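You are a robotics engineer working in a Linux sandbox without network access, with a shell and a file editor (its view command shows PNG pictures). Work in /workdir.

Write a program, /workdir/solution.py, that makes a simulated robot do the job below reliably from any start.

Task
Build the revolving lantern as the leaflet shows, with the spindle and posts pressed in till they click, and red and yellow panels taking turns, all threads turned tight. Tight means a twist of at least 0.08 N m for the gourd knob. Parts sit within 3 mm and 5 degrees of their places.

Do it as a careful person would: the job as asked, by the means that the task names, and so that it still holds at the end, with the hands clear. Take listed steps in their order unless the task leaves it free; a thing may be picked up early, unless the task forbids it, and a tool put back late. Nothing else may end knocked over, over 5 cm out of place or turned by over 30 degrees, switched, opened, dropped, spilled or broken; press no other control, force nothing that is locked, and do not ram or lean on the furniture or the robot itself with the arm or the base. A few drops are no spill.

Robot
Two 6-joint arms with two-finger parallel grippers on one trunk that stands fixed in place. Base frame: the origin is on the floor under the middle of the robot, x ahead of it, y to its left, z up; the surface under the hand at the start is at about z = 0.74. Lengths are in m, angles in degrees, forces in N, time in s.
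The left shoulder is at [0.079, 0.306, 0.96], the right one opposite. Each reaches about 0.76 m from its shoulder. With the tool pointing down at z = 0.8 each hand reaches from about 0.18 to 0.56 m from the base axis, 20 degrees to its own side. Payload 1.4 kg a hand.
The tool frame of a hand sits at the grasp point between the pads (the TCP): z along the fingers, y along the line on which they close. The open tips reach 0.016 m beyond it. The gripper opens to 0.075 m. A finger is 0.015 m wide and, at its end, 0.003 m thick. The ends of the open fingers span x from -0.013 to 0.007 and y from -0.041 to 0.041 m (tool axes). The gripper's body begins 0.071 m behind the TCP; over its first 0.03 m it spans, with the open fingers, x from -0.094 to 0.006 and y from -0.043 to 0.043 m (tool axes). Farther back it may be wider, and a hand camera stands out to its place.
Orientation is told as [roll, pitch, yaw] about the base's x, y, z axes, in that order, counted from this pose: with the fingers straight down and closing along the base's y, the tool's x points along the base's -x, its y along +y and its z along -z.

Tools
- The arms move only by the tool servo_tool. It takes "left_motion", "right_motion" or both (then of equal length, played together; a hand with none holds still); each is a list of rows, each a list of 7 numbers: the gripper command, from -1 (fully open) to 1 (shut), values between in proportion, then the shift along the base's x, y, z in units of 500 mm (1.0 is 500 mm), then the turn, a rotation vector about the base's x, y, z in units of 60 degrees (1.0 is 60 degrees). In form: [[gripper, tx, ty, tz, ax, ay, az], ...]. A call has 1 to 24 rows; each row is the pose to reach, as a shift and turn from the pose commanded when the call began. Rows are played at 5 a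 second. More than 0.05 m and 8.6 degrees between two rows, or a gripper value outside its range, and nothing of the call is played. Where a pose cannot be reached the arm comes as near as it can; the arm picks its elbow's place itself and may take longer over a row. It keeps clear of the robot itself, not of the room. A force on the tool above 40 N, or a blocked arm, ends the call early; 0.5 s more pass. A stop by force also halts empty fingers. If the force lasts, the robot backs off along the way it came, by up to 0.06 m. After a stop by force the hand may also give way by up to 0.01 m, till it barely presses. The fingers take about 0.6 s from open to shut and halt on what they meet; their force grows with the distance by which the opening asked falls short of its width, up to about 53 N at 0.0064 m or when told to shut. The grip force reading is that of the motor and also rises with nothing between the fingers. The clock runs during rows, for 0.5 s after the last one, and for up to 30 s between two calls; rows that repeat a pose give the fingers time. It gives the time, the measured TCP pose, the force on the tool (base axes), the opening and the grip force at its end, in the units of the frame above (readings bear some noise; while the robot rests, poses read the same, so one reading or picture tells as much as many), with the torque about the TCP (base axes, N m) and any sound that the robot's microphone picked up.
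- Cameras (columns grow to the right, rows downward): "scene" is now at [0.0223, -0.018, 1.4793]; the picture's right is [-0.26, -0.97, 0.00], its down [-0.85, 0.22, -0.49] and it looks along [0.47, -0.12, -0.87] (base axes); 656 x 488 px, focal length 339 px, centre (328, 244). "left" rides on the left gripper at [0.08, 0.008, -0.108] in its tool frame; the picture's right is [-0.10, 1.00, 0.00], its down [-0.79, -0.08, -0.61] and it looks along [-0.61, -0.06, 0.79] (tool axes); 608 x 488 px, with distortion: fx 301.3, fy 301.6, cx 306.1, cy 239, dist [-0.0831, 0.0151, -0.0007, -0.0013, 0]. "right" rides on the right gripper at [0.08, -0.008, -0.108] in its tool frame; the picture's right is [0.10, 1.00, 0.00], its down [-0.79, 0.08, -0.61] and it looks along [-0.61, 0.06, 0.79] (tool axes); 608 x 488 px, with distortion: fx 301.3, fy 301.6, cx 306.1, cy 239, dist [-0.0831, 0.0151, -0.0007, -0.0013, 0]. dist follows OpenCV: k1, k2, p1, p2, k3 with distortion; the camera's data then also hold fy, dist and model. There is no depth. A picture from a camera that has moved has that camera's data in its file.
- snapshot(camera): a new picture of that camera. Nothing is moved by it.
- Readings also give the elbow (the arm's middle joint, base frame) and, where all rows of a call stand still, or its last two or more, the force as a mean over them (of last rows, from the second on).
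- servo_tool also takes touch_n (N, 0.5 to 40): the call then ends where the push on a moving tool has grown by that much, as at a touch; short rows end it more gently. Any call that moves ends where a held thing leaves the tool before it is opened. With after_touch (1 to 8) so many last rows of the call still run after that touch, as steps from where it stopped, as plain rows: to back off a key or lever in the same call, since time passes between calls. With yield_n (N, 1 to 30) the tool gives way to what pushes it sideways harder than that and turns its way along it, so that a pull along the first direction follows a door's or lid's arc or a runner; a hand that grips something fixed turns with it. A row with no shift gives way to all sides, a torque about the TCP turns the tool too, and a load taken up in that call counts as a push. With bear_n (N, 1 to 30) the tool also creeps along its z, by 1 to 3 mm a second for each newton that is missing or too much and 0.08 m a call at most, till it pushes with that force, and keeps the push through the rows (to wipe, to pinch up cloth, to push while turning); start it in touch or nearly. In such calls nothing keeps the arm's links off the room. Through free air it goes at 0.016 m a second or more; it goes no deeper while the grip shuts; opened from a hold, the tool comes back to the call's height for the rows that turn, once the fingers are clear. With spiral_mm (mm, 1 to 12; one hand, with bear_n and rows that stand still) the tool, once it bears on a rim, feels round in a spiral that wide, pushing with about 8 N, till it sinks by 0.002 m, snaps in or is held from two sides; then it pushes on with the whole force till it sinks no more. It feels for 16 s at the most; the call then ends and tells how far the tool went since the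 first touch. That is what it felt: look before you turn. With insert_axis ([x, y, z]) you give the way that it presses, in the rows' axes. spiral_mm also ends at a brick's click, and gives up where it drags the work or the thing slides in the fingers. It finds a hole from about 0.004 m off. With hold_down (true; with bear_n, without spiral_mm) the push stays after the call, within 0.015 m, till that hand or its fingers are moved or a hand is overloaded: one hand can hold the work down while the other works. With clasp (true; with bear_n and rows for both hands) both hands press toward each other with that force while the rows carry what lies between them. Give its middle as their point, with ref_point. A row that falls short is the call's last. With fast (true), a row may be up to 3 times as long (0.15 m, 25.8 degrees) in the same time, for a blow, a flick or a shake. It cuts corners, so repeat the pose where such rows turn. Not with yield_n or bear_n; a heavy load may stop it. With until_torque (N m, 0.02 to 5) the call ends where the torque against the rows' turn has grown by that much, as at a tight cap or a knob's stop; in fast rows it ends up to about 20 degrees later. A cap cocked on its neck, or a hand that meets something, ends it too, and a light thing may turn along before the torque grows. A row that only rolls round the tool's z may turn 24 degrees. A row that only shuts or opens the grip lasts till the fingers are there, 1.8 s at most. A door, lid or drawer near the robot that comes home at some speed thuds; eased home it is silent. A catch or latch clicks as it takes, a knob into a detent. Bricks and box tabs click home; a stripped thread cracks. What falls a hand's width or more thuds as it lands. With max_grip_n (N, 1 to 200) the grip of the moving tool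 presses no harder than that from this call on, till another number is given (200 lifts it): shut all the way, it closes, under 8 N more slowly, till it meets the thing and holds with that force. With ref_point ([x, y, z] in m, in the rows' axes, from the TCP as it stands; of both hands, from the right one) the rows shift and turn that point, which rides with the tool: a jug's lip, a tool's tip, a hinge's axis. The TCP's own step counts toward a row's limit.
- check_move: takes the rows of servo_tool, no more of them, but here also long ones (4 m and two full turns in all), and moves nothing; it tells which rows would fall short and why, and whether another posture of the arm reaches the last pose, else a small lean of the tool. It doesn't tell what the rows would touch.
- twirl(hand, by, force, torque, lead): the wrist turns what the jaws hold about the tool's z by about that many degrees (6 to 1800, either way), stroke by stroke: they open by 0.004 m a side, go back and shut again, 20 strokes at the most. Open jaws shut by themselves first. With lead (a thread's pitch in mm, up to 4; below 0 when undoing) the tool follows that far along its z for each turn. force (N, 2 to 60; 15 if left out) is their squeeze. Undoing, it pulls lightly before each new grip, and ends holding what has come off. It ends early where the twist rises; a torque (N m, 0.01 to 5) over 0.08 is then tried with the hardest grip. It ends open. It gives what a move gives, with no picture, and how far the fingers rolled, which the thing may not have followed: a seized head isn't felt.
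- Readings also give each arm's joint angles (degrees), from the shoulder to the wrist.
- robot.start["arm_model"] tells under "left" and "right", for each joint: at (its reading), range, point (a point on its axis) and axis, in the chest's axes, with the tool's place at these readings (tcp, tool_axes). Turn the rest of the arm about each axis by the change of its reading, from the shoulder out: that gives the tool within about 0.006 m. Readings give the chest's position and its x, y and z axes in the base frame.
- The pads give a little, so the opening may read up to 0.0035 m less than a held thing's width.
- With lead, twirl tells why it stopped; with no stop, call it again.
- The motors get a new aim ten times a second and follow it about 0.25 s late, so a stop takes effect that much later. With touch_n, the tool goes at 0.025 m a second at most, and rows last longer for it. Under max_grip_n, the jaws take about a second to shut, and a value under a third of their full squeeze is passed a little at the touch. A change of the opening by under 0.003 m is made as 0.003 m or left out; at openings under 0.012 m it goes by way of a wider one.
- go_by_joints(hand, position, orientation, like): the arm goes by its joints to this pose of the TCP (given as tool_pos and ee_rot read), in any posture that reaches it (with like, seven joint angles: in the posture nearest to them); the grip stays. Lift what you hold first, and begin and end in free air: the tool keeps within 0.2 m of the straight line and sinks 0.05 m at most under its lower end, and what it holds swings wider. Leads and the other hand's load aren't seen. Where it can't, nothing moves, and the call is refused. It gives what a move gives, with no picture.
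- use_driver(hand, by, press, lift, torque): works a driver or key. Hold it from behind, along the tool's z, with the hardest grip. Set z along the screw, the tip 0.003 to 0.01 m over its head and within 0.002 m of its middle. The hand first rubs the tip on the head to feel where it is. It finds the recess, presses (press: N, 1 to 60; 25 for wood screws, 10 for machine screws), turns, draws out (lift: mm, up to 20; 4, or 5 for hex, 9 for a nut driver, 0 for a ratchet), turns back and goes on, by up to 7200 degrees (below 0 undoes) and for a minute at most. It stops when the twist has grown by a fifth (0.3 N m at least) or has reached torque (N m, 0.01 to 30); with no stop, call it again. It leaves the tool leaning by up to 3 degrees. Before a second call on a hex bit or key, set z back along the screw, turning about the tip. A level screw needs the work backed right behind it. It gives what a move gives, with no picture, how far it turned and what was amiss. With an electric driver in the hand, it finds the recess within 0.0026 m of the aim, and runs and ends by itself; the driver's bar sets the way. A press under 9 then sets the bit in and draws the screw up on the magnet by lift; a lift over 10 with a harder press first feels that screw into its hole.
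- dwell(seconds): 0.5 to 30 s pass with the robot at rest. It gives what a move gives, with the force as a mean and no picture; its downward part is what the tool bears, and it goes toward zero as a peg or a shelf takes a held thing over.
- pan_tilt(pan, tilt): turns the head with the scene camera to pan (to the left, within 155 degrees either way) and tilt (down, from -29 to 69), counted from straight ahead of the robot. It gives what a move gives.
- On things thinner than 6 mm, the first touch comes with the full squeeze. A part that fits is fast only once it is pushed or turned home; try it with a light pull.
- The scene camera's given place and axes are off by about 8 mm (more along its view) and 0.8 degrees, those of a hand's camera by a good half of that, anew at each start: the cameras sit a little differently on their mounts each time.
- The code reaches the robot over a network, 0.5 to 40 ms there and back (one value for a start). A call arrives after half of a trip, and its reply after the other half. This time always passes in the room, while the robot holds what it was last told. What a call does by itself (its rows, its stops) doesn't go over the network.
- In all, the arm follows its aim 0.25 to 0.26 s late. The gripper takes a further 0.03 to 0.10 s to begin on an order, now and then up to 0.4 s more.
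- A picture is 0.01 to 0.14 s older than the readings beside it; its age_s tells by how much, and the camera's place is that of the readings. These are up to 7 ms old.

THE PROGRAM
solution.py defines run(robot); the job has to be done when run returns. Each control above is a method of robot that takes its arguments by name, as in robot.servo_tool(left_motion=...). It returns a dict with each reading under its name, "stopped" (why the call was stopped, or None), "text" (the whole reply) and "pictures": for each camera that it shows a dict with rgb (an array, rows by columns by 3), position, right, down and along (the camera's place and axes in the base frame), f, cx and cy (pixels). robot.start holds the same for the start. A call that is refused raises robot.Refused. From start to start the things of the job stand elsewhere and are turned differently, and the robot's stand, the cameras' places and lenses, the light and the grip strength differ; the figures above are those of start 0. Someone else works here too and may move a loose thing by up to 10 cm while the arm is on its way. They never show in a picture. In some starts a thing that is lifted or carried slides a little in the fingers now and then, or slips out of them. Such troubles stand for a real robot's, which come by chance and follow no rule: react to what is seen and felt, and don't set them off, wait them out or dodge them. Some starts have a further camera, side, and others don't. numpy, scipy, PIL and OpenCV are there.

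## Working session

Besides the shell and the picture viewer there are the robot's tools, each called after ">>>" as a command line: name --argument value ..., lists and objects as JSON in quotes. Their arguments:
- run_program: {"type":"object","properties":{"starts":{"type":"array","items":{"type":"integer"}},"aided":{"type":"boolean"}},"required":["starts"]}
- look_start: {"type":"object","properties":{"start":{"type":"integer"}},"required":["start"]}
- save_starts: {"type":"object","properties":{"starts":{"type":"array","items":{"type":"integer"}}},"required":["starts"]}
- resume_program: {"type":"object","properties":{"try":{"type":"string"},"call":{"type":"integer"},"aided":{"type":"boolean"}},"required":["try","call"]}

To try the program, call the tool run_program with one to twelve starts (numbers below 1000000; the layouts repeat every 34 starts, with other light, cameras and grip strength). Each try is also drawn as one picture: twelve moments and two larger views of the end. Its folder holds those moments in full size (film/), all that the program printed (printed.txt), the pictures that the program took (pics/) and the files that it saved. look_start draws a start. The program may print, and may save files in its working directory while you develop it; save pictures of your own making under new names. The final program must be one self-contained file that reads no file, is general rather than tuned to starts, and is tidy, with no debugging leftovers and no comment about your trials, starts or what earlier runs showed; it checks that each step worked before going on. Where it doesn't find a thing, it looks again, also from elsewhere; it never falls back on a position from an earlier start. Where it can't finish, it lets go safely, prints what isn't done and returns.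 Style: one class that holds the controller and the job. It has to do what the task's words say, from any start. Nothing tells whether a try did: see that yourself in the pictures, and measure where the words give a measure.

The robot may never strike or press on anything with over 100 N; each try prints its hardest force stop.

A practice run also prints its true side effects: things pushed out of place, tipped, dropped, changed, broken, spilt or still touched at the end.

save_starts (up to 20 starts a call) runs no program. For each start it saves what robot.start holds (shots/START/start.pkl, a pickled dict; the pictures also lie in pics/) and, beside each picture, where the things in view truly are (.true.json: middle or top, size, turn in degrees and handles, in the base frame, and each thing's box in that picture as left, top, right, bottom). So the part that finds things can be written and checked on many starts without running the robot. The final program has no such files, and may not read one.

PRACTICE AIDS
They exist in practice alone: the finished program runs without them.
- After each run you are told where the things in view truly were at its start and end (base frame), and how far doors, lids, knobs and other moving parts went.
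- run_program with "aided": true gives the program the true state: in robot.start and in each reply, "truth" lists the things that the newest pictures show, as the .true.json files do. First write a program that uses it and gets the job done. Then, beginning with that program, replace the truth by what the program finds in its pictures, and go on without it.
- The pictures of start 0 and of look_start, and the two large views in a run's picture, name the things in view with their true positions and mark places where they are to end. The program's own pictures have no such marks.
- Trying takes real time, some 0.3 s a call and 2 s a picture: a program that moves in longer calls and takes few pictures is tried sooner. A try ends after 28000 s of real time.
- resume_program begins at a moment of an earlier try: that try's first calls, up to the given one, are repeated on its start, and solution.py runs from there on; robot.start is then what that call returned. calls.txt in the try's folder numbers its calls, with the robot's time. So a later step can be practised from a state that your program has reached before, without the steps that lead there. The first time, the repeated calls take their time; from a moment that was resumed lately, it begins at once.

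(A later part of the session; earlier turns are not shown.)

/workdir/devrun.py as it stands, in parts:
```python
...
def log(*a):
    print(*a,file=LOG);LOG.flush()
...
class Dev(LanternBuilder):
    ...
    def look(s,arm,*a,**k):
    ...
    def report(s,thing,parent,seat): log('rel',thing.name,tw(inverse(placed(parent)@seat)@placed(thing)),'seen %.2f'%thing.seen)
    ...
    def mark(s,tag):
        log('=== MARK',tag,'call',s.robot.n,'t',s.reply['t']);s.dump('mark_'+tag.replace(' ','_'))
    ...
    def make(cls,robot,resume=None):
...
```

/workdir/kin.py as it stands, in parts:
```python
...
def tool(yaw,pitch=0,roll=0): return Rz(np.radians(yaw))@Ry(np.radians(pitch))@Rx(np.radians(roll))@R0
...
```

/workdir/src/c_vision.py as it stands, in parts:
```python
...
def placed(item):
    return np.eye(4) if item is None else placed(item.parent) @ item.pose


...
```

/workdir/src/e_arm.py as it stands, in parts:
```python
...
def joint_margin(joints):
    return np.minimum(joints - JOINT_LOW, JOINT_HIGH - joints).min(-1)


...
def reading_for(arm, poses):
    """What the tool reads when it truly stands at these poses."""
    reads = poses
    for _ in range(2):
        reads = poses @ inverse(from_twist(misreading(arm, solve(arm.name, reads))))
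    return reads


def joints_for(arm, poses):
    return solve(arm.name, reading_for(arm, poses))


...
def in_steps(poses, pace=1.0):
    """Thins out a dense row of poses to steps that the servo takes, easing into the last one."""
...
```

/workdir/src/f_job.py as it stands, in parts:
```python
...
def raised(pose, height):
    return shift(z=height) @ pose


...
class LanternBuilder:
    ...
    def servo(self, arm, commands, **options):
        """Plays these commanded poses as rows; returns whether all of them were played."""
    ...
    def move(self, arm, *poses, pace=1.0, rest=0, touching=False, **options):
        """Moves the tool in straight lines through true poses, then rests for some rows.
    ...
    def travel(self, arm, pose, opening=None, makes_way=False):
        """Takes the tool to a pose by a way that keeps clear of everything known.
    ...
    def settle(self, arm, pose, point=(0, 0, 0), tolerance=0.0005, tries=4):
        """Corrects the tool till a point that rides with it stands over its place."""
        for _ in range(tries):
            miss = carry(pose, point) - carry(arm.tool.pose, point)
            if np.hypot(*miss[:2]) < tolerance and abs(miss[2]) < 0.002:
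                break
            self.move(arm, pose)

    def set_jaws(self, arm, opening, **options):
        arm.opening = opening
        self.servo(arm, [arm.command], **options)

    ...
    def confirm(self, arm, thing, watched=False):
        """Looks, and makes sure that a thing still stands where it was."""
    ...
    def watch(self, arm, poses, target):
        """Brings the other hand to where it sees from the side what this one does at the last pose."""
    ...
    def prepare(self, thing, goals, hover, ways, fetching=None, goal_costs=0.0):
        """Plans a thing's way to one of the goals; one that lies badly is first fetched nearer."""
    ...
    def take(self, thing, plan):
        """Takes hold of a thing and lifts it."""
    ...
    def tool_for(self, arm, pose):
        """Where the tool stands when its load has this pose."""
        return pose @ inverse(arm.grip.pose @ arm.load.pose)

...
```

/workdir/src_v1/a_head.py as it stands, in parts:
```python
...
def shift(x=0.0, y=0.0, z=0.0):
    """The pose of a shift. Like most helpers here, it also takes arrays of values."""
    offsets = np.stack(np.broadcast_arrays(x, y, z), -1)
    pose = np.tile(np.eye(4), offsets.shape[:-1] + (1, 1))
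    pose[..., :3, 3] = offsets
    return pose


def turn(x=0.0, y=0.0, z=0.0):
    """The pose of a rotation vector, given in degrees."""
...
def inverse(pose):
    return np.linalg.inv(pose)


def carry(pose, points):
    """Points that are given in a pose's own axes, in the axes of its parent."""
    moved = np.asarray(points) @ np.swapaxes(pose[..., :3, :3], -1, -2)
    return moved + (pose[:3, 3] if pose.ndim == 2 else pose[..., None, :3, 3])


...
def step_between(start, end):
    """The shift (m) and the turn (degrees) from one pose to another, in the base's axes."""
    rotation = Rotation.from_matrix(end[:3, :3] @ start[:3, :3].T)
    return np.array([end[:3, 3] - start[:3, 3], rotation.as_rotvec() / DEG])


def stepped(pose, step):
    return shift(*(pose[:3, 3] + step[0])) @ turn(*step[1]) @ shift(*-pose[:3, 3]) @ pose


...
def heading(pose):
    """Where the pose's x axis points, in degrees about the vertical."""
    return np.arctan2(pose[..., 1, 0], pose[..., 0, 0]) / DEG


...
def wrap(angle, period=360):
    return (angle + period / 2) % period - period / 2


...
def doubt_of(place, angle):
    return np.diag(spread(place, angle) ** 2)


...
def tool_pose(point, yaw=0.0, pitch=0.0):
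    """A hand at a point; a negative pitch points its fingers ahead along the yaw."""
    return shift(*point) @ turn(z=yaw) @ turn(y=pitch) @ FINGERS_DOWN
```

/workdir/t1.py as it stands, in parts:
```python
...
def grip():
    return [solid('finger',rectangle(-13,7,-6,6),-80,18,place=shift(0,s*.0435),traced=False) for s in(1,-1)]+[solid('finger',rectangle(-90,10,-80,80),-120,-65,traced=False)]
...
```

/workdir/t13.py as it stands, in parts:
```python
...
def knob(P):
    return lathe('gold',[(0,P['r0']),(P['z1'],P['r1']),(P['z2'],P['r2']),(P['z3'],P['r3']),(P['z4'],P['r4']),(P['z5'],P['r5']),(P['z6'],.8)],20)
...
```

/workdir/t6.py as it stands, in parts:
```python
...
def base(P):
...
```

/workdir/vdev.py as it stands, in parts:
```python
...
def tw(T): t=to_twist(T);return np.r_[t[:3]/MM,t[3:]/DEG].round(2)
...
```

>>> resume_program --try "018_start5" --call 471 --aided true

```text
start 5: the program ran to its end; ended at 714 s after 28 calls; force stops 0; side effects: none; picture: runs/020_start5/film.png
truly, at the start (base frame, m): lantern base middle [0.36, -0.05, 0.756], turned -90.0 degrees; candle ring middle [0.35, -0.508, 0.756], turned 12.0 degrees; paper rotor middle [0.349, -0.254, 0.778], turned 176.0 degrees; red lantern panel middle [0.46, -0.222, 0.81], turned 0.0 degrees; yellow lantern panel middle [0.46, -0.306, 0.81], turned 0.0 degrees; red lantern panel middle [0.46, -0.26, 0.81], turned 0.0 degrees; yellow lantern panel middle [0.46, -0.348, 0.81], turned 0.0 degrees; red lantern panel middle [0.46, -0.386, 0.81], turned 0.0 degrees; yellow lantern panel middle [0.46, -0.428, 0.81], turned 0.0 degrees; lantern crown middle [0.275, 0.251, 0.762], turned -101.0 degrees; lantern spindle middle [0.465, 0.11, 0.806], turned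 -90.0 degrees; grooved post middle [0.465, 0.35, 0.824], turned -90.0 degrees; grooved post middle [0.465, 0.31, 0.824], turned -90.0 degrees; grooved post middle [0.465, 0.27, 0.824], turned -90.0 degrees; grooved post middle [0.465, 0.23, 0.824], turned -90.0 degrees; grooved post middle [0.465, 0.19, 0.824], turned -90.0 degrees
truly, at the end (base frame, m): lantern base middle [0.304, -0.069, 0.756], turned -78.0 degrees; candle ring middle [0.304, -0.068, 0.775], turned 42.0 degrees; paper rotor middle [0.305, -0.069, 0.857], turned 129.0 degrees; red lantern panel middle [0.33, 0.005, 0.835], turned -18.0 degrees; yellow lantern panel middle [0.253, -0.011, 0.835], turned 42.0 degrees; red lantern panel middle [0.228, -0.085, 0.835], turned 102.0 degrees; yellow lantern panel middle [0.28, -0.143, 0.835], turned -18.0 degrees; red lantern panel middle [0.357, -0.127, 0.835], turned 42.0 degrees; yellow lantern panel middle [0.381, -0.054, 0.835], turned 102.0 degrees; lantern crown middle [0.304, -0.069, 0.923], turned -79.0 degrees; lantern spindle middle [0.304, -0.069, 0.822], turned -154.0 degrees; grooved post middle [0.39, -0.097, 0.837], turned -138.0 degrees; grooved post middle [0.323, -0.157, 0.837], turned -80.0 degrees; grooved post middle [0.237, -0.129, 0.837], turned -79.0 degrees; grooved post middle [0.219, -0.041, 0.837], turned -79.0 degrees; grooved post middle [0.286, 0.019, 0.837], turned -78.0 degrees
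```

```bash
cd /workdir; tail -n +20 runs/020*/log.txt | cut -c1-420 | grep -v "^left_\|^right_\|^t:\|^chest\|^head"; ls runs/020*/ | grep post
```

```text
  #490 t504.1  r 4rows g0 d[ -0.1   0.4 -11.1] r[ 0.1 -0.   0.1] -> [307.  -73.9 962.2] F[2.5, 1.2, 3.0] M[-0.12, 0.28, -0.01] w26.4  
rel knob [-0.18  0.21  6.99  0.18  0.22  0.27] seen 0.60
LOOK #492 right 0.49s tool[ 0.03  0.12 -0.37 -0.13 -0.04  0.02] grip[-0.2   0.07  0.35  0.04 -0.04  0.  ] all 0.71 base:0.67/196(0.2) postrack:0.87/143(0.5) panelrack:0.90/48(0.6) knob:0.57/148(0.3)
rel knob [-0.11  0.11  7.02  0.16  0.11  0.21] seen 0.57
  #493 t508.7  l 18rows g75 d[-134.7  394.3  -51.4] r[ 12.1  37.1 126.2] -> [ 196.6  525.7 1005.6] F[2.2, 2.1, 1.6] M[-0.03, -0.03, -0.07] w74.8  
  #494 t572.1 twirl -> [303.4 -74.8 958.6] F[0.8, -0.2, -0.9] M[-0.04, 0.0, 0.04] w75.2 {'hand': 'right', 'by': 360, 'force': 15, 'torque': 0.15, 'lead': 1.0} {'fingers rolled': 207.0, 'strokes': 4}
[ 34.815  13.657  94.26   75.366  89.068 100.78 ]
LOOK #495 right 0.25s tool[0.26 0.06 0.11 0.16 0.01 0.03]  all 0.63 base:0.39/87(2.3) postrack:0.96/92(0.9) panelrack:0.87/54(1.2) knob:0.62/156(1.9)
rel knob [-0.25 -0.48  5.44  0.01  0.02  0.01] seen 0.62
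tool [  1.79  -1.21  23.85   0.49  -0.59 116.76] base [310.17 -54.32 740.19  -0.1    0.    42.53]
  #496 t638.3 twirl -> [303.4 -74.6 951.1] F[-0.2, 0.3, 0.5] M[-0.01, 0.0, 0.0] w75.2 {'hand': 'right', 'by': 360, 'force': 15, 'torque': 0.15, 'lead': 1.0} {'fingers rolled': 128.0, 'strokes': 3}
[34.604 13.994 95.639 73.594 88.662 99.243]
LOOK #497 right 0.25s tool[-0.2   0.04 -0.11  0.05  0.    0.04]  all 0.66 base:0.50/106(1.3) postrack:0.97/97(1.4) panelrack:0.80/46(0.0) knob:0.66/167(1.7)
rel knob [-0.07 -0.75  5.66  0.05  0.05  0.01] seen 0.66
tool [  1.17   0.06  16.43   0.    -0.42 118.17] base [309.83 -53.05 740.18  -0.1    0.    42.4 ]
  #498 t714.2 twirl -> [302.7 -73.9 945.5] F[1.8, 0.9, 1.0] M[-0.04, -0.03, 0.03] w75.2 {'hand': 'right', 'by': 360, 'force': 15, 'torque': 0.15, 'lead': 1.0} {'fingers rolled': 12.0, 'strokes': 2}
[ 34.453  13.537  97.616  72.399  87.746 104.338]
LOOK #499 right 0.41s tool[ 0.03  0.01 -0.02 -0.   -0.11  0.01]  all 0.63 base:0.43/84(0.5) postrack:0.98/61(0.4) panelrack:0.87/38(0.0) knob:0.62/173(0.5)
rel knob [-0.01 -0.94  5.94  0.05  0.04  0.01] seen 0.62
tool [  2.26  -0.72  10.94  -0.97  -0.48 113.24] base [310.26 -53.25 740.19  -0.1   -0.    42.07]
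=== MARK twirled call 499 t 714.2
post_473.pkl
post_477.pkl
post_485.pkl
post_488.pkl
post_492.pkl
post_495.pkl
post_497.pkl
post_499.pkl
```

```bash
cd /workdir && sed -n '/#494/,/LOOK #495/p' runs/020*/log.txt | cut -c1-300; python show.py 020 "[492,495,497,499]" "s=4,at='knob',cols=4,m=22,only=0,raw=1"
```

```text
  #494 t572.1 twirl -> [303.4 -74.8 958.6] F[0.8, -0.2, -0.9] M[-0.04, 0.0, 0.04] w75.2 {'hand': 'right', 'by': 360, 'force': 15, 'torque': 0.15, 'lead': 1.0} {'fingers rolled': 207.0, 'strokes': 4}
t: 572.1
left_tool_pos: [0.1965, 0.5257, 1.0055]
left_ee_rot: [1.8, -13.3, 44.6]
left_ft_force: [0.5, -0.1, -0.2]
left_mean force: [-0.12, 0.33, -0.1]
left_moment: [0.01, 0.04, -0.03]
left_gripper_width: 0.0748
left_gripper_force: 0.0
left_joint angles: [-57.5, -4.5, 0.0, 102.4, 68.8, 88.8, -12.6]
left_elbow: [0.0601, 0.2989, 1.223]
right_tool_pos: [0.3034, -0.0748, 0.9586]
right_ee_rot: [-3.4, 0.3, -66.0]
right_ft_force: [0.8, -0.2, -0.9]
right_mean force: [0.63, 0.22, 0.07]
right_moment: [-0.04, 0.0, 0.04]
right_gripper_width: 0.0752
right_gripper_force: 0.2
right_joint angles: [34.8, 13.7, 0.0, 94.3, 75.3, 89.0, 100.8]
right_elbow: [0.128, -0.2531, 1.2169]
chest position: [0.0002, -0.0, 0
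[ 34.815  13.657  94.26   75.366  89.068 100.78 ]
LOOK #495 right 0.25s tool[0.26 0.06 0.11 0.16 0.01 0.03]  all 0.63 base:0.39/87(2.3) postrack:0.96/92(0.9) panelrack:0.87/54(1.2) knob:0.62/156(1.9)
```

View /workdir/v/m.png

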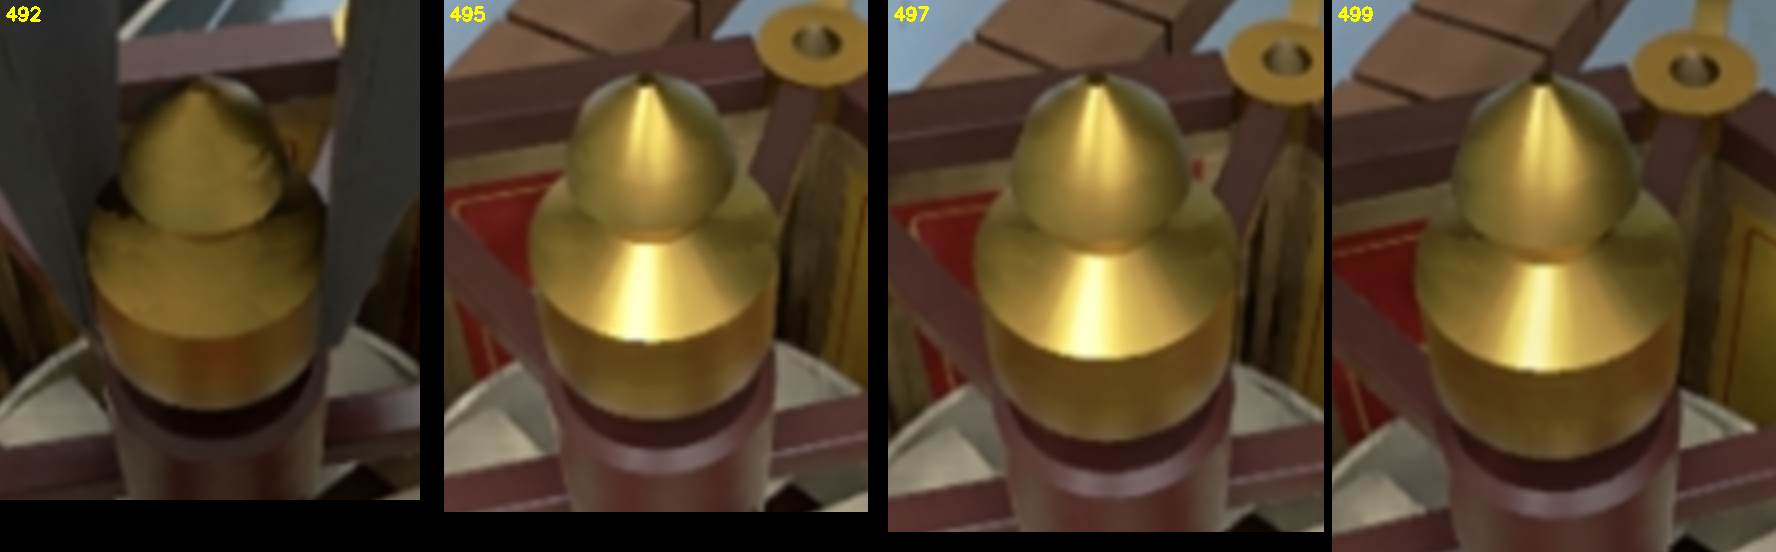

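View /workdir/runs/020_start5/film.png

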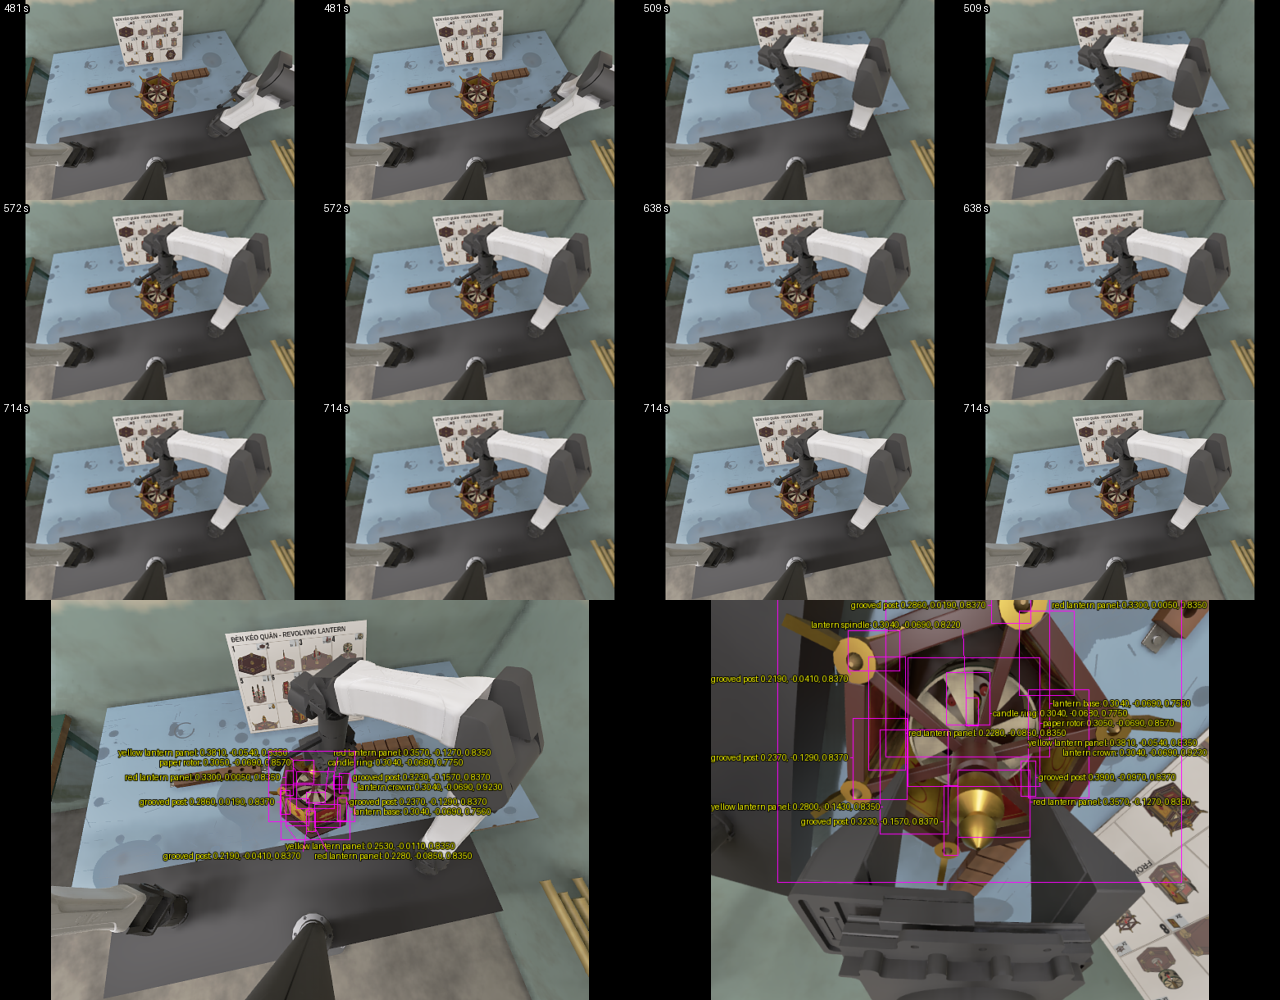

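```bash
cd /workdir && cat > solution.py <<'E'
exec(open('/workdir/devrun.py').read())
@guarded
def run(robot):
    b=Dev.make(robot,'018*/mark_stood_*.pkl');K=b.kit;knob=K['knob'];crown=K['crown'];base=b.base
    way=FITTINGS['knob'];seats=shift(z=.1597)@way.seats
    plan=b.prepare(knob,placed(base)@seats,.03,GRASPS['knob'])
    arm,seat=plan.arm,seats[plan.goal];goal=placed(base)@seat
    arm.grip.doubt=doubt_of([2,.3,2],[.3,.3,.3])
    b.take(knob,plan)
    def sweep(h):
        P=tool_pose(carry(placed(base)@seat,(0,0,h)),np.arange(270,-270,-2.));q=joints_for(arm,P);ok=joint_margin(q)>6
        runs=np.split(np.arange(len(P)),np.flatnonzero(np.diff(ok))+1);return P[max((r for r in runs if ok[r[0]]),key=len)]
    S=sweep(.028);log('sweep',len(S),heading(S[0]@FINGERS_DOWN),heading(S[-1]@FINGERS_DOWN))
    b.watch(arm,[arm.tool.pose,*S[::25],S[-1],S[0]],raised(goal,way.entry)[:3,3])
    seat=inverse(placed(base))@S[0]@inverse(plan.grasp);seat[:3,3]=seats[0][:3,3];seat=shift(*seat[:3,3])@turn(z=heading(seat))
    hand_at=lambda h:b.tool_for(arm,raised(placed(base)@seat,h))
    b.travel(arm,hand_at(.03));b.confirm(arm,base,watched=True)
    b.move(arm,hand_at(.019),pace=.5);b.look(arm,crown,watched=True);b.report(knob,base,seat)
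    b.settle(arm,hand_at(.015),(arm.grip.pose@knob.pose)[:3,3]);b.report(knob,base,seat)
    b.move(arm,hand_at(.004),pace=.08,touching=True);b.report(knob,base,seat)
    b.look(arm,watched=True);b.report(knob,base,seat)
    h=(placed(knob)-placed(base)@seat)[2,3]
    knob.parent,knob.pose,arm.load=base,raised(seat,h),None
    for k in range(7):
        b.set_jaws(arm,0,max_grip_n=8)
        S=sweep(h+.022-.003)
        for part in np.array_split(S,4):
            b.servo(arm,in_steps(np.array([arm.command]+[stepped(p,arm.sag) for p in reading_for(arm,part)])))
            log('lag',step_between(arm.read,arm.command).round(4)*[[1000],[1]],'grip',b.reply[arm.name+'_gripper_force'])
        b.set_jaws(arm,.05)
        S=sweep(h+.022)[::-1]
        b.servo(arm,in_steps(np.array([arm.command]+[stepped(p,arm.sag) for p in reading_for(arm,S)]),2.8)+[stepped(reading_for(arm,S[-1]),arm.sag)],fast=True)
        knob.doubt=doubt_of([.5,.5,2],.3)
        b.look(arm,knob,watched=True);b.report(knob,base,seat);log('tool',tw(inverse(placed(base)@seat)@arm.tool.pose@FINGERS_DOWN),'base',tw(base.pose))
        h=(placed(knob)-placed(base)@seat)[2,3]
        b.settle(arm,sweep(h+.022)[0],tolerance=.001,tries=2)
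    b.mark('twirled')
E
```

```text
(no output)
```

>>> resume_program --try "018_start5" --call 471 --aided true

```text
start 5: the program ran to its end; ended at 617 s after 92 calls; force stops 0; side effects: none; picture: runs/021_start5/film.png
truly, at the start (base frame, m): lantern base middle [0.36, -0.05, 0.756], turned -90.0 degrees; candle ring middle [0.35, -0.508, 0.756], turned 12.0 degrees; paper rotor middle [0.349, -0.254, 0.778], turned 176.0 degrees; red lantern panel middle [0.46, -0.222, 0.81], turned 0.0 degrees; yellow lantern panel middle [0.46, -0.306, 0.81], turned 0.0 degrees; red lantern panel middle [0.46, -0.26, 0.81], turned 0.0 degrees; yellow lantern panel middle [0.46, -0.348, 0.81], turned 0.0 degrees; red lantern panel middle [0.46, -0.386, 0.81], turned 0.0 degrees; yellow lantern panel middle [0.46, -0.428, 0.81], turned 0.0 degrees; lantern crown middle [0.275, 0.251, 0.762], turned -101.0 degrees; lantern spindle middle [0.465, 0.11, 0.806], turned -90.0 degrees; grooved post middle [0.465, 0.35, 0.824], turned -90.0 degrees; grooved post middle [0.465, 0.31, 0.824], turned -90.0 degrees; grooved post middle [0.465, 0.27, 0.824], turned -90.0 degrees; grooved post middle [0.465, 0.23, 0.824], turned -90.0 degrees; grooved post middle [0.465, 0.19, 0.824], turned -90.0 degrees
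truly, at the end (base frame, m): lantern base middle [0.304, -0.069, 0.756], turned -78.0 degrees; candle ring middle [0.304, -0.068, 0.775], turned 42.0 degrees; paper rotor middle [0.305, -0.069, 0.857], turned 129.0 degrees; red lantern panel middle [0.33, 0.005, 0.835], turned -18.0 degrees; yellow lantern panel middle [0.253, -0.011, 0.835], turned 42.0 degrees; red lantern panel middle [0.228, -0.085, 0.835], turned 102.0 degrees; yellow lantern panel middle [0.28, -0.143, 0.835], turned -18.0 degrees; red lantern panel middle [0.357, -0.127, 0.835], turned 42.0 degrees; lantern crown middle [0.305, -0.069, 0.923], turned -79.0 degrees; grooved post middle [0.39, -0.097, 0.837], turned -138.0 degrees; grooved post middle [0.323, -0.157, 0.837], turned -80.0 degrees; grooved post middle [0.237, -0.129, 0.837], turned -79.0 degrees; grooved post middle [0.219, -0.041, 0.837], turned -79.0 degrees; grooved post middle [0.286, 0.019, 0.837], turned -78.0 degrees; grooved post middle [0.372, -0.009, 0.837], turned -80.0 degrees; gourd knob middle [0.305, -0.069, 0.959], turned 118.0 degrees
```

```bash
cd /workdir; grep sweep runs/021*/log.txt; tail -n +22 runs/021*/log.txt | tr -d '\n' | sed 's/  #/\n#/g;s/LOOK/\nLOOK/g;s/rel knob/\nrel/g' | sed -E 's/d\[[^]]*\] //; s/lag \[\[/ lag[/; s/\] \[/|/' | cut -c1-190
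```

```text
sweep 119 160.0 -76.0

#491 t506.5  r 3rows g0 r[-0.1 -0.  -0.1] -> [306.  -74.6 961. ] F[0.8, 0.2, 2.1] M[-0.14, 0.11, 0.05] w26.4  
rel [ 0.39 -0.17  7.82  0.09  0.44 -0.32] seen 0.75
LOOK #493 right 0.63s tool[ 0.28  0.04  0.25 -0.16 -0.07  0.02] grip[-0.27  0.02  0.31  0.01 -0.02 -0.  ] all 0.73 base:0.66/184(0.9) postrack:0.98/55(1.3) panelrack:0.89/46(0.6) knob:0.62/1
rel [-0.37  0.12  7.25  0.09  0.25 -0.34] seen 0.62
#494 t508.4  r 1rows g0 r[0. 0. 0.] -> [306.1 -74.5 960.7] F[1.3, 0.0, 1.9] M[-0.09, 0.05, 0.03] w27.2 {'max_grip_n': 8} 
#495 t510.5  r 8rows g0 r[ -2.7  -0.2 -57.9] -> [306.8 -76.3 962.6] F[-1.4, -0.8, -0.7] M[-0.03, 0.05, -0.03] w27.2   lag[-1.1    1.7   -0.5  | 0.122  0.382 -0.662]] grip 11.0
#496 t512.6  r 8rows g0 r[ -2.8   0.2 -60.1] -> [306.4 -75.4 963.9] F[0.6, 0.1, 0.2] M[-0.03, 0.02, 0.03] w27.2   lag[-1.3    1.1   -0.2  | 0.386  0.4   -0.493]] grip 10.6
#497 t514.7  r 8rows g0 r[ -2.8   0.4 -59.9] -> [305.7 -74.7 964. ] F[3.6, 2.8, 1.9] M[-0.13, -0.01, 0.02] w27.2   lag[-1.4    0.9   -0.6  | 0.41   0.375 -0.292]] grip 10.8
#498 t517.2  r 8rows g0 r[ -3.    0.5 -58.1] -> [305.  -72.8 961.7] F[0.6, 0.4, 0.9] M[0.1, -0.09, 0.08] w27.2   lag[-1.3   -0.7   -0.2  | 0.329  0.229 -0.292]] grip 10.8
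#499 t518.1  r 1rows g50 r[0. 0. 0.] -> [304.6 -73.6 961.6] F[-2.4, -1.4, -1.1] M[0.04, -0.04, -0.01] w50.0  
#500 t521.0  r 12rows g50 r[  -6.5    0.4 -123.5] -> [305.5 -73.7 963.4] F[0.0, 0.3, 0.4] M[-0.03, 0.01, -0.02] w50.0 {'fast': True} 
LOOK #502 right 0.57s tool[-0.65 -0.03 -0.55  0.06 -0.   -0.02]  all 0.72 base:0.68/186(0.6) postrack:0.98/54(0.5) panelrack:0.87/47(0.5) knob:0.57/155(1.0)
rel [-0.28 -0.08  6.53 -0.   -0.07  0.  ] seen 0.57tool [  0.28  -2.23  30.78  -0.4    0.28 -60.12] base [310.75 -52.51 740.18  -0.1    0.01  42.19]
#503 t522.4  r 1rows g50 r[-0.  0. -0.] -> [305.7 -73.6 962.4] F[0.5, 0.0, -0.3] M[-0.04, -0.02, 0.0] w50.0  
#504 t523.1  r 1rows g50 r[-0.3  0.2  0.4] -> [306.1 -74.7 961.5] F[0.3, 0.6, 0.9] M[-0.05, -0.02, 0.02] w50.0  
#505 t525.4  r 1rows g0 r[0. 0. 0.] -> [306.5 -74.8 961.1] F[-1.1, 0.0, 0.0] M[-0.01, 0.01, -0.03] w27.2 {'max_grip_n': 8} 
#506 t527.6  r 8rows g0 r[ -3.3  -0.5 -58.1] -> [308.  -75.5 962.6] F[-1.7, -0.5, 0.5] M[0.05, 0.01, -0.07] w27.2   lag[-0.    -1.    -2.7  |-0.265  0.506 -0.234]] grip 9.6
#507 t529.8  r 8rows g0 r[ -3.   -0.5 -60.1] -> [308.  -75.6 964. ] F[-0.7, -1.4, -0.2] M[0.02, 0.03, 0.03] w27.2   lag[-0.5   -0.5   -2.4  |-0.019  0.503 -0.363]] grip 10.7
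#508 t531.9  r 8rows g0 r[ -3.   -0.2 -59.9] -> [307.4 -75.7 963.9] F[3.4, 3.2, 2.7] M[-0.07, -0.02, 0.01] w27.2   lag[-0.8    0.    -2.6  |-0.01   0.508 -0.464]] grip 10.3
#509 t534.0  r 8rows g0 r[ -3.2  -0.1 -58.1] -> [305.5 -74.6 961.6] F[-0.7, -2.0, 0.4] M[0.03, -0.09, 0.08] w27.2   lag[ 0.5   -0.8   -2.2  |-0.005 -0.229 -0.455]] grip 10.1
#510 t534.9  r 1rows g50 r[0. 0. 0.] -> [306.3 -75.  961. ] F[0.6, -1.0, 0.4] M[-0.03, 0.02, 0.04] w50.0  
#511 t537.9  r 12rows g50 r[  -7.    -1.  -123.5] -> [308.  -75.4 960.2] F[0.9, -0.1, 0.8] M[-0.03, 0.0, -0.01] w50.0 {'fast': True} 
LOOK #513 right 0.52s tool[-0.27 -0.5  -0.23 -0.02  0.1  -0.06]  all 0.71 base:0.66/173(0.6) postrack:0.94/53(0.4) panelrack:0.87/46(0.3) knob:0.59/153(0.8)
rel [-0.42 -0.05  6.1  -0.01 -0.13  0.  ] seen 0.59tool [ -0.79  -0.34  27.75   0.34   0.01 -59.77] base [311.23 -52.88 740.18  -0.1    0.01  42.13]
#514 t540.5  r 1rows g0 r[0. 0. 0.] -> [307.3 -75.7 960.8] F[0.2, -0.4, -0.4] M[0.03, -0.01, -0.04] w27.2 {'max_grip_n': 8} 
#515 t542.6  r 8rows g0 r[ -3.   -0.6 -57.9] -> [308.3 -76.6 962. ] F[-2.3, -1.6, 0.1] M[-0.03, 0.0, 0.06] w27.2   lag[ 0.1   -0.4   -2.5  | 0.137  0.176 -0.242]] grip 6.4
#516 t544.8  r 8rows g0 r[ -3.   -0.5 -60.1] -> [307.9 -76.1 963.2] F[1.6, 1.6, 2.0] M[0.01, 0.06, 0.05] w27.2   lag[ 0.    -0.4   -2.1  |-0.017  0.359 -0.261]] grip 6.1
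#517 t546.9  r 8rows g0 r[ -3.1  -0.2 -59.9] -> [306.8 -75.8 962.8] F[-2.6, -0.5, -0.4] M[0.0, 0.04, 0.01] w27.2   lag[ 0.3   -0.2   -1.9  | 0.154  0.043 -0.273]] grip 6.4
#518 t549.0  r 8rows g0 r[ -3.2  -0.1 -58.1] -> [305.8 -74.4 960.6] F[-0.1, 0.3, 1.6] M[0.07, -0.13, 0.03] w27.2   lag[ 0.8   -1.4   -1.6  |-0.141 -0.45  -0.462]] grip 5.4
#519 t549.9  r 1rows g50 r[0. 0. 0.] -> [306.  -74.8 959.7] F[0.9, 0.5, 0.9] M[0.03, 0.06, 0.0] w50.4  
#520 t552.9  r 12rows g50 r[  -7.2   -0.9 -125.5] -> [308.3 -76.2 959.9] F[1.2, 1.4, -0.9] M[0.0, 0.03, -0.01] w50.4 {'fast': True} 
LOOK #522 right 0.58s tool[ 0.3   0.08  0.37  0.01  0.04 -0.03]  all 0.71 base:0.69/202(0.5) postrack:1.00/60(1.0) panelrack:0.91/46(0.4) knob:0.56/155(0.8)
rel [-0.4   0.05  5.46 -0.05 -0.14  0.  ] seen 0.56tool [ -0.65   1.34  27.01   0.27  -0.11 -61.88] base [310.83 -52.51 740.18  -0.1    0.02  41.97]
#523 t554.2  r 1rows g50 r[0.1 0.1 2. ] -> [307.9 -76.4 959. ] F[0.3, 0.3, -0.5] M[-0.03, -0.01, 0.0] w50.4  
#524 t554.9  r 1rows g50 r[0.2 0.  0.3] -> [306.9 -76.5 959.4] F[0.2, 0.5, 0.0] M[0.0, -0.03, 0.0] w50.4  
#525 t557.2  r 1rows g0 r[0. 0. 0.] -> [306.7 -75.5 959.9] F[0.1, 0.4, -0.3] M[0.0, -0.01, 0.0] w27.6 {'max_grip_n': 8} 
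#526 t559.5  r 8rows g0 r[ -3.1  -0.3 -57.8] -> [307.  -74.8 961.5] F[2.6, 1.6, 1.7] M[-0.04, 0.06, 0.05] w27.6   lag[ 0.2   -0.4   -1.1  |-0.122  0.304 -0.771]] grip 11.3
#527 t561.6  r 8rows g0 r[ -3.1  -0.1 -60.1] -> [306.7 -75.2 962.9] F[-3.5, -2.2, -0.3] M[0.1, 0.0, 0.07] w27.6   lag[-0.     0.4   -0.9  | 0.165  0.238 -0.477]] grip 11.4
#528 t563.7  r 8rows g0 r[ -3.2   0.1 -59.9] -> [306.6 -74.8 962.6] F[1.1, 1.0, 0.9] M[0.01, -0.08, 0.06] w27.2   lag[-0.7    0.5   -0.8  | 0.233  0.077 -0.589]] grip 11.5
#529 t565.9  r 8rows g0 r[ -3.4   0.2 -58.1] -> [305.7 -74.1 960.7] F[3.8, 2.6, 1.8] M[-0.08, 0.03, 0.08] w27.2   lag[-0.3    0.    -0.8  |-0.195  0.037 -0.191]] grip 11.4
#530 t566.8  r 1rows g50 r[0. 0. 0.] -> [305.7 -73.9 960.5] F[0.2, 0.1, 0.8] M[0.01, 0.02, -0.01] w50.4  
#531 t569.8  r 12rows g50 r[  -7.5   -0.2 -123.5] -> [306.1 -74.  959.8] F[-2.4, -3.1, -1.8] M[0.06, -0.02, 0.01] w50.4 {'fast': True} 
LOOK #533 right 0.41s tool[ 0.29  0.17 -0.31  0.06 -0.03  0.06]  all 0.72 base:0.72/176(0.4) postrack:0.96/47(0.2) panelrack:0.89/47(0.3) knob:0.57/155(0.9)
rel [-0.51 -0.08  4.79 -0.04 -0.19  0.  ] seen 0.57tool [  0.01  -1.22  27.27  -0.19  -0.16 -59.64] base [310.97 -52.11 740.18  -0.1    0.02  42.27]
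#534 t570.9  r 1rows g50 r[-0.1 -0.   0.1] -> [306.4 -73.9 959.8] F[-0.1, -0.8, 0.8] M[0.02, 0.01, 0.01] w50.4  
#535 t571.6  r 1rows g50 r[-0.1 -0.1 -0.1] -> [307.2 -74.7 959.9] F[1.0, 0.4, 0.8] M[0.02, 0.02, -0.04] w50.4  
#536 t574.0  r 1rows g0 r[0. 0. 0.] -> [307.3 -74.7 959.9] F[0.0, 0.6, -0.1] M[-0.01, 0.01, 0.01] w27.2 {'max_grip_n': 8} 
#537 t576.1  r 8rows g0 r[ -3.2  -0.7 -58. ] -> [307.6 -75.6 961.5] F[-1.9, -1.3, 0.7] M[-0.02, -0.03, 0.05] w27.2   lag[-0.3   -0.2   -2.8  |-0.112  0.366 -0.341]] grip 9.7
#538 t578.2  r 8rows g0 r[ -2.9  -0.4 -60.1] -> [307.9 -75.3 962.8] F[-0.6, -0.7, -0.3] M[0.0, 0.05, 0.06] w27.2   lag[-1.    -0.1   -2.5  | 0.091  0.593 -0.666]] grip 9.3
#539 t580.4  r 8rows g0 r[ -3.   -0.1 -59.9] -> [307.1 -75.6 962.2] F[-0.5, -0.6, 0.7] M[0.02, -0.1, 0.06] w27.2   lag[-1.     0.7   -2.1  |-0.019  0.506 -0.354]] grip 9.2
#540 t582.5  r 8rows g0 r[ -3.2  -0.  -58.1] -> [305.  -74.3 960.4] F[0.8, 1.1, 1.9] M[-0.04, 0.0, 0.03] w27.2   lag[ 0.6   -0.4   -2.2  |-0.322  0.179 -0.26 ]] grip 9.1
#541 t583.4  r 1rows g50 r[0. 0. 0.] -> [305.2 -74.4 959.6] F[-0.4, -0.6, -0.3] M[0.01, -0.01, 0.03] w50.4  
#542 t586.4  r 12rows g50 r[  -7.1   -0.8 -123.5] -> [306.5 -75.1 958.8] F[0.2, -0.2, -0.5] M[0.0, 0.0, -0.01] w50.4 {'fast': True} 
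LOOK #544 right 0.40s tool[-0.51 -0.23  0.25 -0.02 -0.05 -0.08]  all 0.71 base:0.66/176(0.6) postrack:0.98/48(0.5) panelrack:0.87/46(0.5) knob:0.59/155(0.8)
rel [-0.51 -0.04  4.4  -0.09 -0.22  0.  ] seen 0.59tool [  0.25  -1.24  26.04   0.13  -0.04 -59.46] base [311.18 -52.68 740.18  -0.1    0.02  41.98]
#545 t587.5  r 1rows g50 r[ 0.  -0.  -0.1] -> [307.2 -75.9 958.6] F[1.0, 0.2, 0.5] M[0.03, -0.01, 0.02] w50.4  
#546 t589.9  r 1rows g0 r[0. 0. 0.] -> [306.8 -75.8 958.6] F[0.4, 1.4, 0.8] M[-0.03, 0.01, 0.0] w27.2 {'max_grip_n': 8} 
#547 t592.0  r 8rows g0 r[ -2.9  -0.5 -57.9] -> [307.2 -75.8 960.2] F[-0.2, -1.3, 0.3] M[-0.01, 0.04, 0.02] w27.2   lag[ 0.5   -0.6   -1.5  |-0.214  0.454 -0.624]] grip 9.6
#548 t594.1  r 8rows g0 r[ -3.   -0.3 -60.1] -> [307.2 -75.9 961.5] F[-1.6, -3.0, 0.0] M[0.04, -0.02, 0.05] w27.2   lag[ 0.    -0.    -1.2  |-0.223  0.506 -0.434]] grip 8.8
#549 t596.2  r 8rows g0 r[ -3.    0.  -59.9] -> [306.9 -75.5 961.4] F[3.4, 2.8, 3.7] M[-0.09, 0.03, 0.05] w27.2   lag[-0.4    0.    -1.3  |-0.186  0.316 -0.424]] grip 8.8
#550 t598.6  r 8rows g0 r[ -3.2   0.1 -58.1] -> [306.1 -75.5 959.1] F[-4.2, -2.5, -0.3] M[0.02, -0.03, 0.02] w27.2   lag[-0.1    0.3   -0.9  |-0.134 -0.079 -0.154]] grip 8.8
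#551 t599.5  r 1rows g50 r[0. 0. 0.] -> [305.8 -75.2 959. ] F[-0.7, 1.4, 0.7] M[-0.03, -0.04, -0.02] w50.0  
#552 t602.4  r 12rows g50 r[  -7.1   -0.5 -123.6] -> [306.8 -76.4 958.9] F[0.7, 0.8, 0.4] M[0.0, 0.0, -0.04] w50.0 {'fast': True} 
LOOK #554 right 0.44s tool[-0.12  0.03 -0.01 -0.06 -0.   -0.02]  all 0.70 base:0.64/177(0.1) postrack:0.98/49(0.0) panelrack:0.87/47(0.3) knob:0.58/154(0.7)
rel [-0.46  0.07  3.74 -0.11 -0.21  0.  ] seen 0.58tool [  0.96  -0.18  26.23  -0.08   0.08 -59.43] base [311.28 -52.72 740.18  -0.1    0.01  42.06]
#555 t605.0  r 1rows g0 r[0. 0. 0.] -> [306.7 -75.8 958.5] F[0.6, 0.7, 0.6] M[0.0, 0.05, -0.01] w27.2 {'max_grip_n': 8} 
#556 t607.1  r 8rows g0 r[ -3.   -0.5 -57.8] -> [307.5 -76.6 960. ] F[-1.9, -2.4, -0.4] M[0.04, -0.03, 0.03] w27.2   lag[ 0.3    0.1   -2.   |-0.208  0.449 -0.626]] grip 5.9
#557 t609.2  r 8rows g0 r[ -3.   -0.3 -60.1] -> [307.4 -76.2 961.1] F[-3.3, -2.8, -0.2] M[-0.04, -0.03, 0.07] w27.2   lag[-0.1    0.2   -1.5  | 0.121  0.274 -0.139]] grip 5.8
#558 t611.3  r 8rows g0 r[ -3.    0.  -59.9] -> [306.5 -75.4 961. ] F[2.4, 2.1, 2.0] M[0.01, 0.04, 0.03] w27.2   lag[ 0.    -0.1   -1.6  | 0.229 -0.027 -0.445]] grip 5.7
#559 t613.5  r 8rows g0 r[ -3.2   0.1 -58.1] -> [305.3 -74.3 958.3] F[-2.0, -1.0, 0.0] M[0.03, -0.09, 0.02] w27.2   lag[ 0.8   -1.    -0.8  | 0.04  -0.344 -0.162]] grip 5.9
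#560 t614.4  r 1rows g50 r[0. 0. 0.] -> [305.8 -74.  957.4] F[0.6, -0.1, 0.5] M[0.01, 0.02, 0.06] w50.0  
#561 t617.3  r 12rows g50 r[  -7.    -0.5 -123.6] -> [307.3 -75.7 958.5] F[-1.1, -1.2, -0.4] M[-0.03, -0.01, -0.04] w50.0 {'fast': True} 
LOOK #563 right 0.44s tool[-0.23 -0.04 -0.01 -0.03  0.01 -0.05]  all 0.70 base:0.68/172(0.3) postrack:1.00/49(0.0) panelrack:0.94/47(0.6) knob:0.62/151(0.6)
rel [-0.55  0.13  3.14 -0.12 -0.24 -0.  ] seen 0.62tool [ -0.08  -0.58  25.82  -0.1   -0.02 -59.42] base [311.02 -52.88 740.18  -0.09   0.01  41.89]=== MARK twirled call 563 t 617.3
```

```bash
cd /workdir && python - <<'E'
s=open('solution.py').read()
s=s[:s.index('    for k in range(7):')]+'''    def rows(P,pace): return in_steps(np.array([arm.command]+[stepped(p,arm.sag) for p in reading_for(arm,P)]),pace)
    def see():
        knob.doubt=doubt_of([.5,.5,3],.3)
        b.look(arm,knob,watched=True);b.report(knob,base,seat);log('tool',tw(inverse(placed(base)@seat)@arm.tool.pose@FINGERS_DOWN),'base',tw(base.pose))
        return (placed(knob)-placed(base)@seat)[2,3]
    for k in range(15):
        b.set_jaws(arm,0,max_grip_n=10)
        sag=arm.sag.copy()
        done=b.servo(arm,rows(sweep(h+.022-.003),2),fast=True,until_torque=.12)
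        log('lag',(step_between(arm.read,arm.command)*[[1000],[1]]).round(2).ravel(),'grip',b.reply[arm.name+'_gripper_force'])
        if not done:
            b.servo(arm,[arm.command]*3);log(b.reply['text'][:0]);arm.sag=sag
        b.set_jaws(arm,.046)
        h-=.00065
        S=sweep(max(h,0)+.022)[::-1];S=S[np.argmin([abs(wrap(heading(p)-heading(arm.tool.pose))) for p in S]):]
        R=rows(S,2.9);b.servo(arm,R+R[-1:],fast=True)
        if k%3==2 or not done: h=see()
        if not done and h<.0015: break
    b.mark('rundown')
    b.settle(arm,sweep(h+.022)[20],tolerance=.0007,tries=4)
    b.set_jaws(arm,0,max_grip_n=40)
    P=arm.command;c=carry(arm.read@inverse(arm.tool.pose),placed(knob)[:3,3])
    for a in np.arange(0,8.1,.7):
        b.servo(arm,[P@turn(z=a)]*2);log('wound',a,'turned',step_between(P,arm.read)[1].round(2),arm.joints[5].round(2))
    b.servo(arm,[P]);b.set_jaws(arm,.046);see()
'''
open('solution.py','w').write(s)
E
```

```text
(no output)
```

>>> resume_program --try "018_start5" --call 471 --aided true

```text
start 5: the program ran to its end; ended at 661 s after 127 calls; force stops 0; side effects: none; picture: runs/022_start5/film.png
truly, at the start (base frame, m): lantern base middle [0.36, -0.05, 0.756], turned -90.0 degrees; candle ring middle [0.35, -0.508, 0.756], turned 12.0 degrees; paper rotor middle [0.349, -0.254, 0.778], turned 176.0 degrees; red lantern panel middle [0.46, -0.222, 0.81], turned 0.0 degrees; yellow lantern panel middle [0.46, -0.306, 0.81], turned 0.0 degrees; red lantern panel middle [0.46, -0.26, 0.81], turned 0.0 degrees; yellow lantern panel middle [0.46, -0.348, 0.81], turned 0.0 degrees; red lantern panel middle [0.46, -0.386, 0.81], turned 0.0 degrees; yellow lantern panel middle [0.46, -0.428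, 0.81], turned 0.0 degrees; lantern crown middle [0.275, 0.251, 0.762], turned -101.0 degrees; lantern spindle middle [0.465, 0.11, 0.806], turned -90.0 degrees; grooved post middle [0.465, 0.35, 0.824], turned -90.0 degrees; grooved post middle [0.465, 0.31, 0.824], turned -90.0 degrees; grooved post middle [0.465, 0.27, 0.824], turned -90.0 degrees; grooved post middle [0.465, 0.23, 0.824], turned -90.0 degrees; grooved post middle [0.465, 0.19, 0.824], turned -90.0 degrees
truly, at the end (base frame, m): lantern base middle [0.304, -0.069, 0.756], turned -78.0 degrees; candle ring middle [0.304, -0.068, 0.775], turned 42.0 degrees; paper rotor middle [0.305, -0.069, 0.857], turned 129.0 degrees; red lantern panel middle [0.33, 0.005, 0.835], turned -18.0 degrees; yellow lantern panel middle [0.253, -0.011, 0.835], turned 42.0 degrees; red lantern panel middle [0.228, -0.085, 0.835], turned 102.0 degrees; yellow lantern panel middle [0.28, -0.143, 0.835], turned -18.0 degrees; red lantern panel middle [0.357, -0.127, 0.835], turned 42.0 degrees; yellow lantern panel middle [0.381, -0.054, 0.835], turned 102.0 degrees; lantern crown middle [0.304, -0.069, 0.923], turned -78.0 degrees; lantern spindle middle [0.304, -0.069, 0.822], turned -154.0 degrees; grooved post middle [0.39, -0.097, 0.837], turned -138.0 degrees; grooved post middle [0.323, -0.157, 0.837], turned -80.0 degrees; grooved post middle [0.237, -0.129, 0.837], turned -79.0 degrees; grooved post middle [0.219, -0.041, 0.837], turned -79.0 degrees; grooved post middle [0.286, 0.019, 0.837], turned -78.0 degrees
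```

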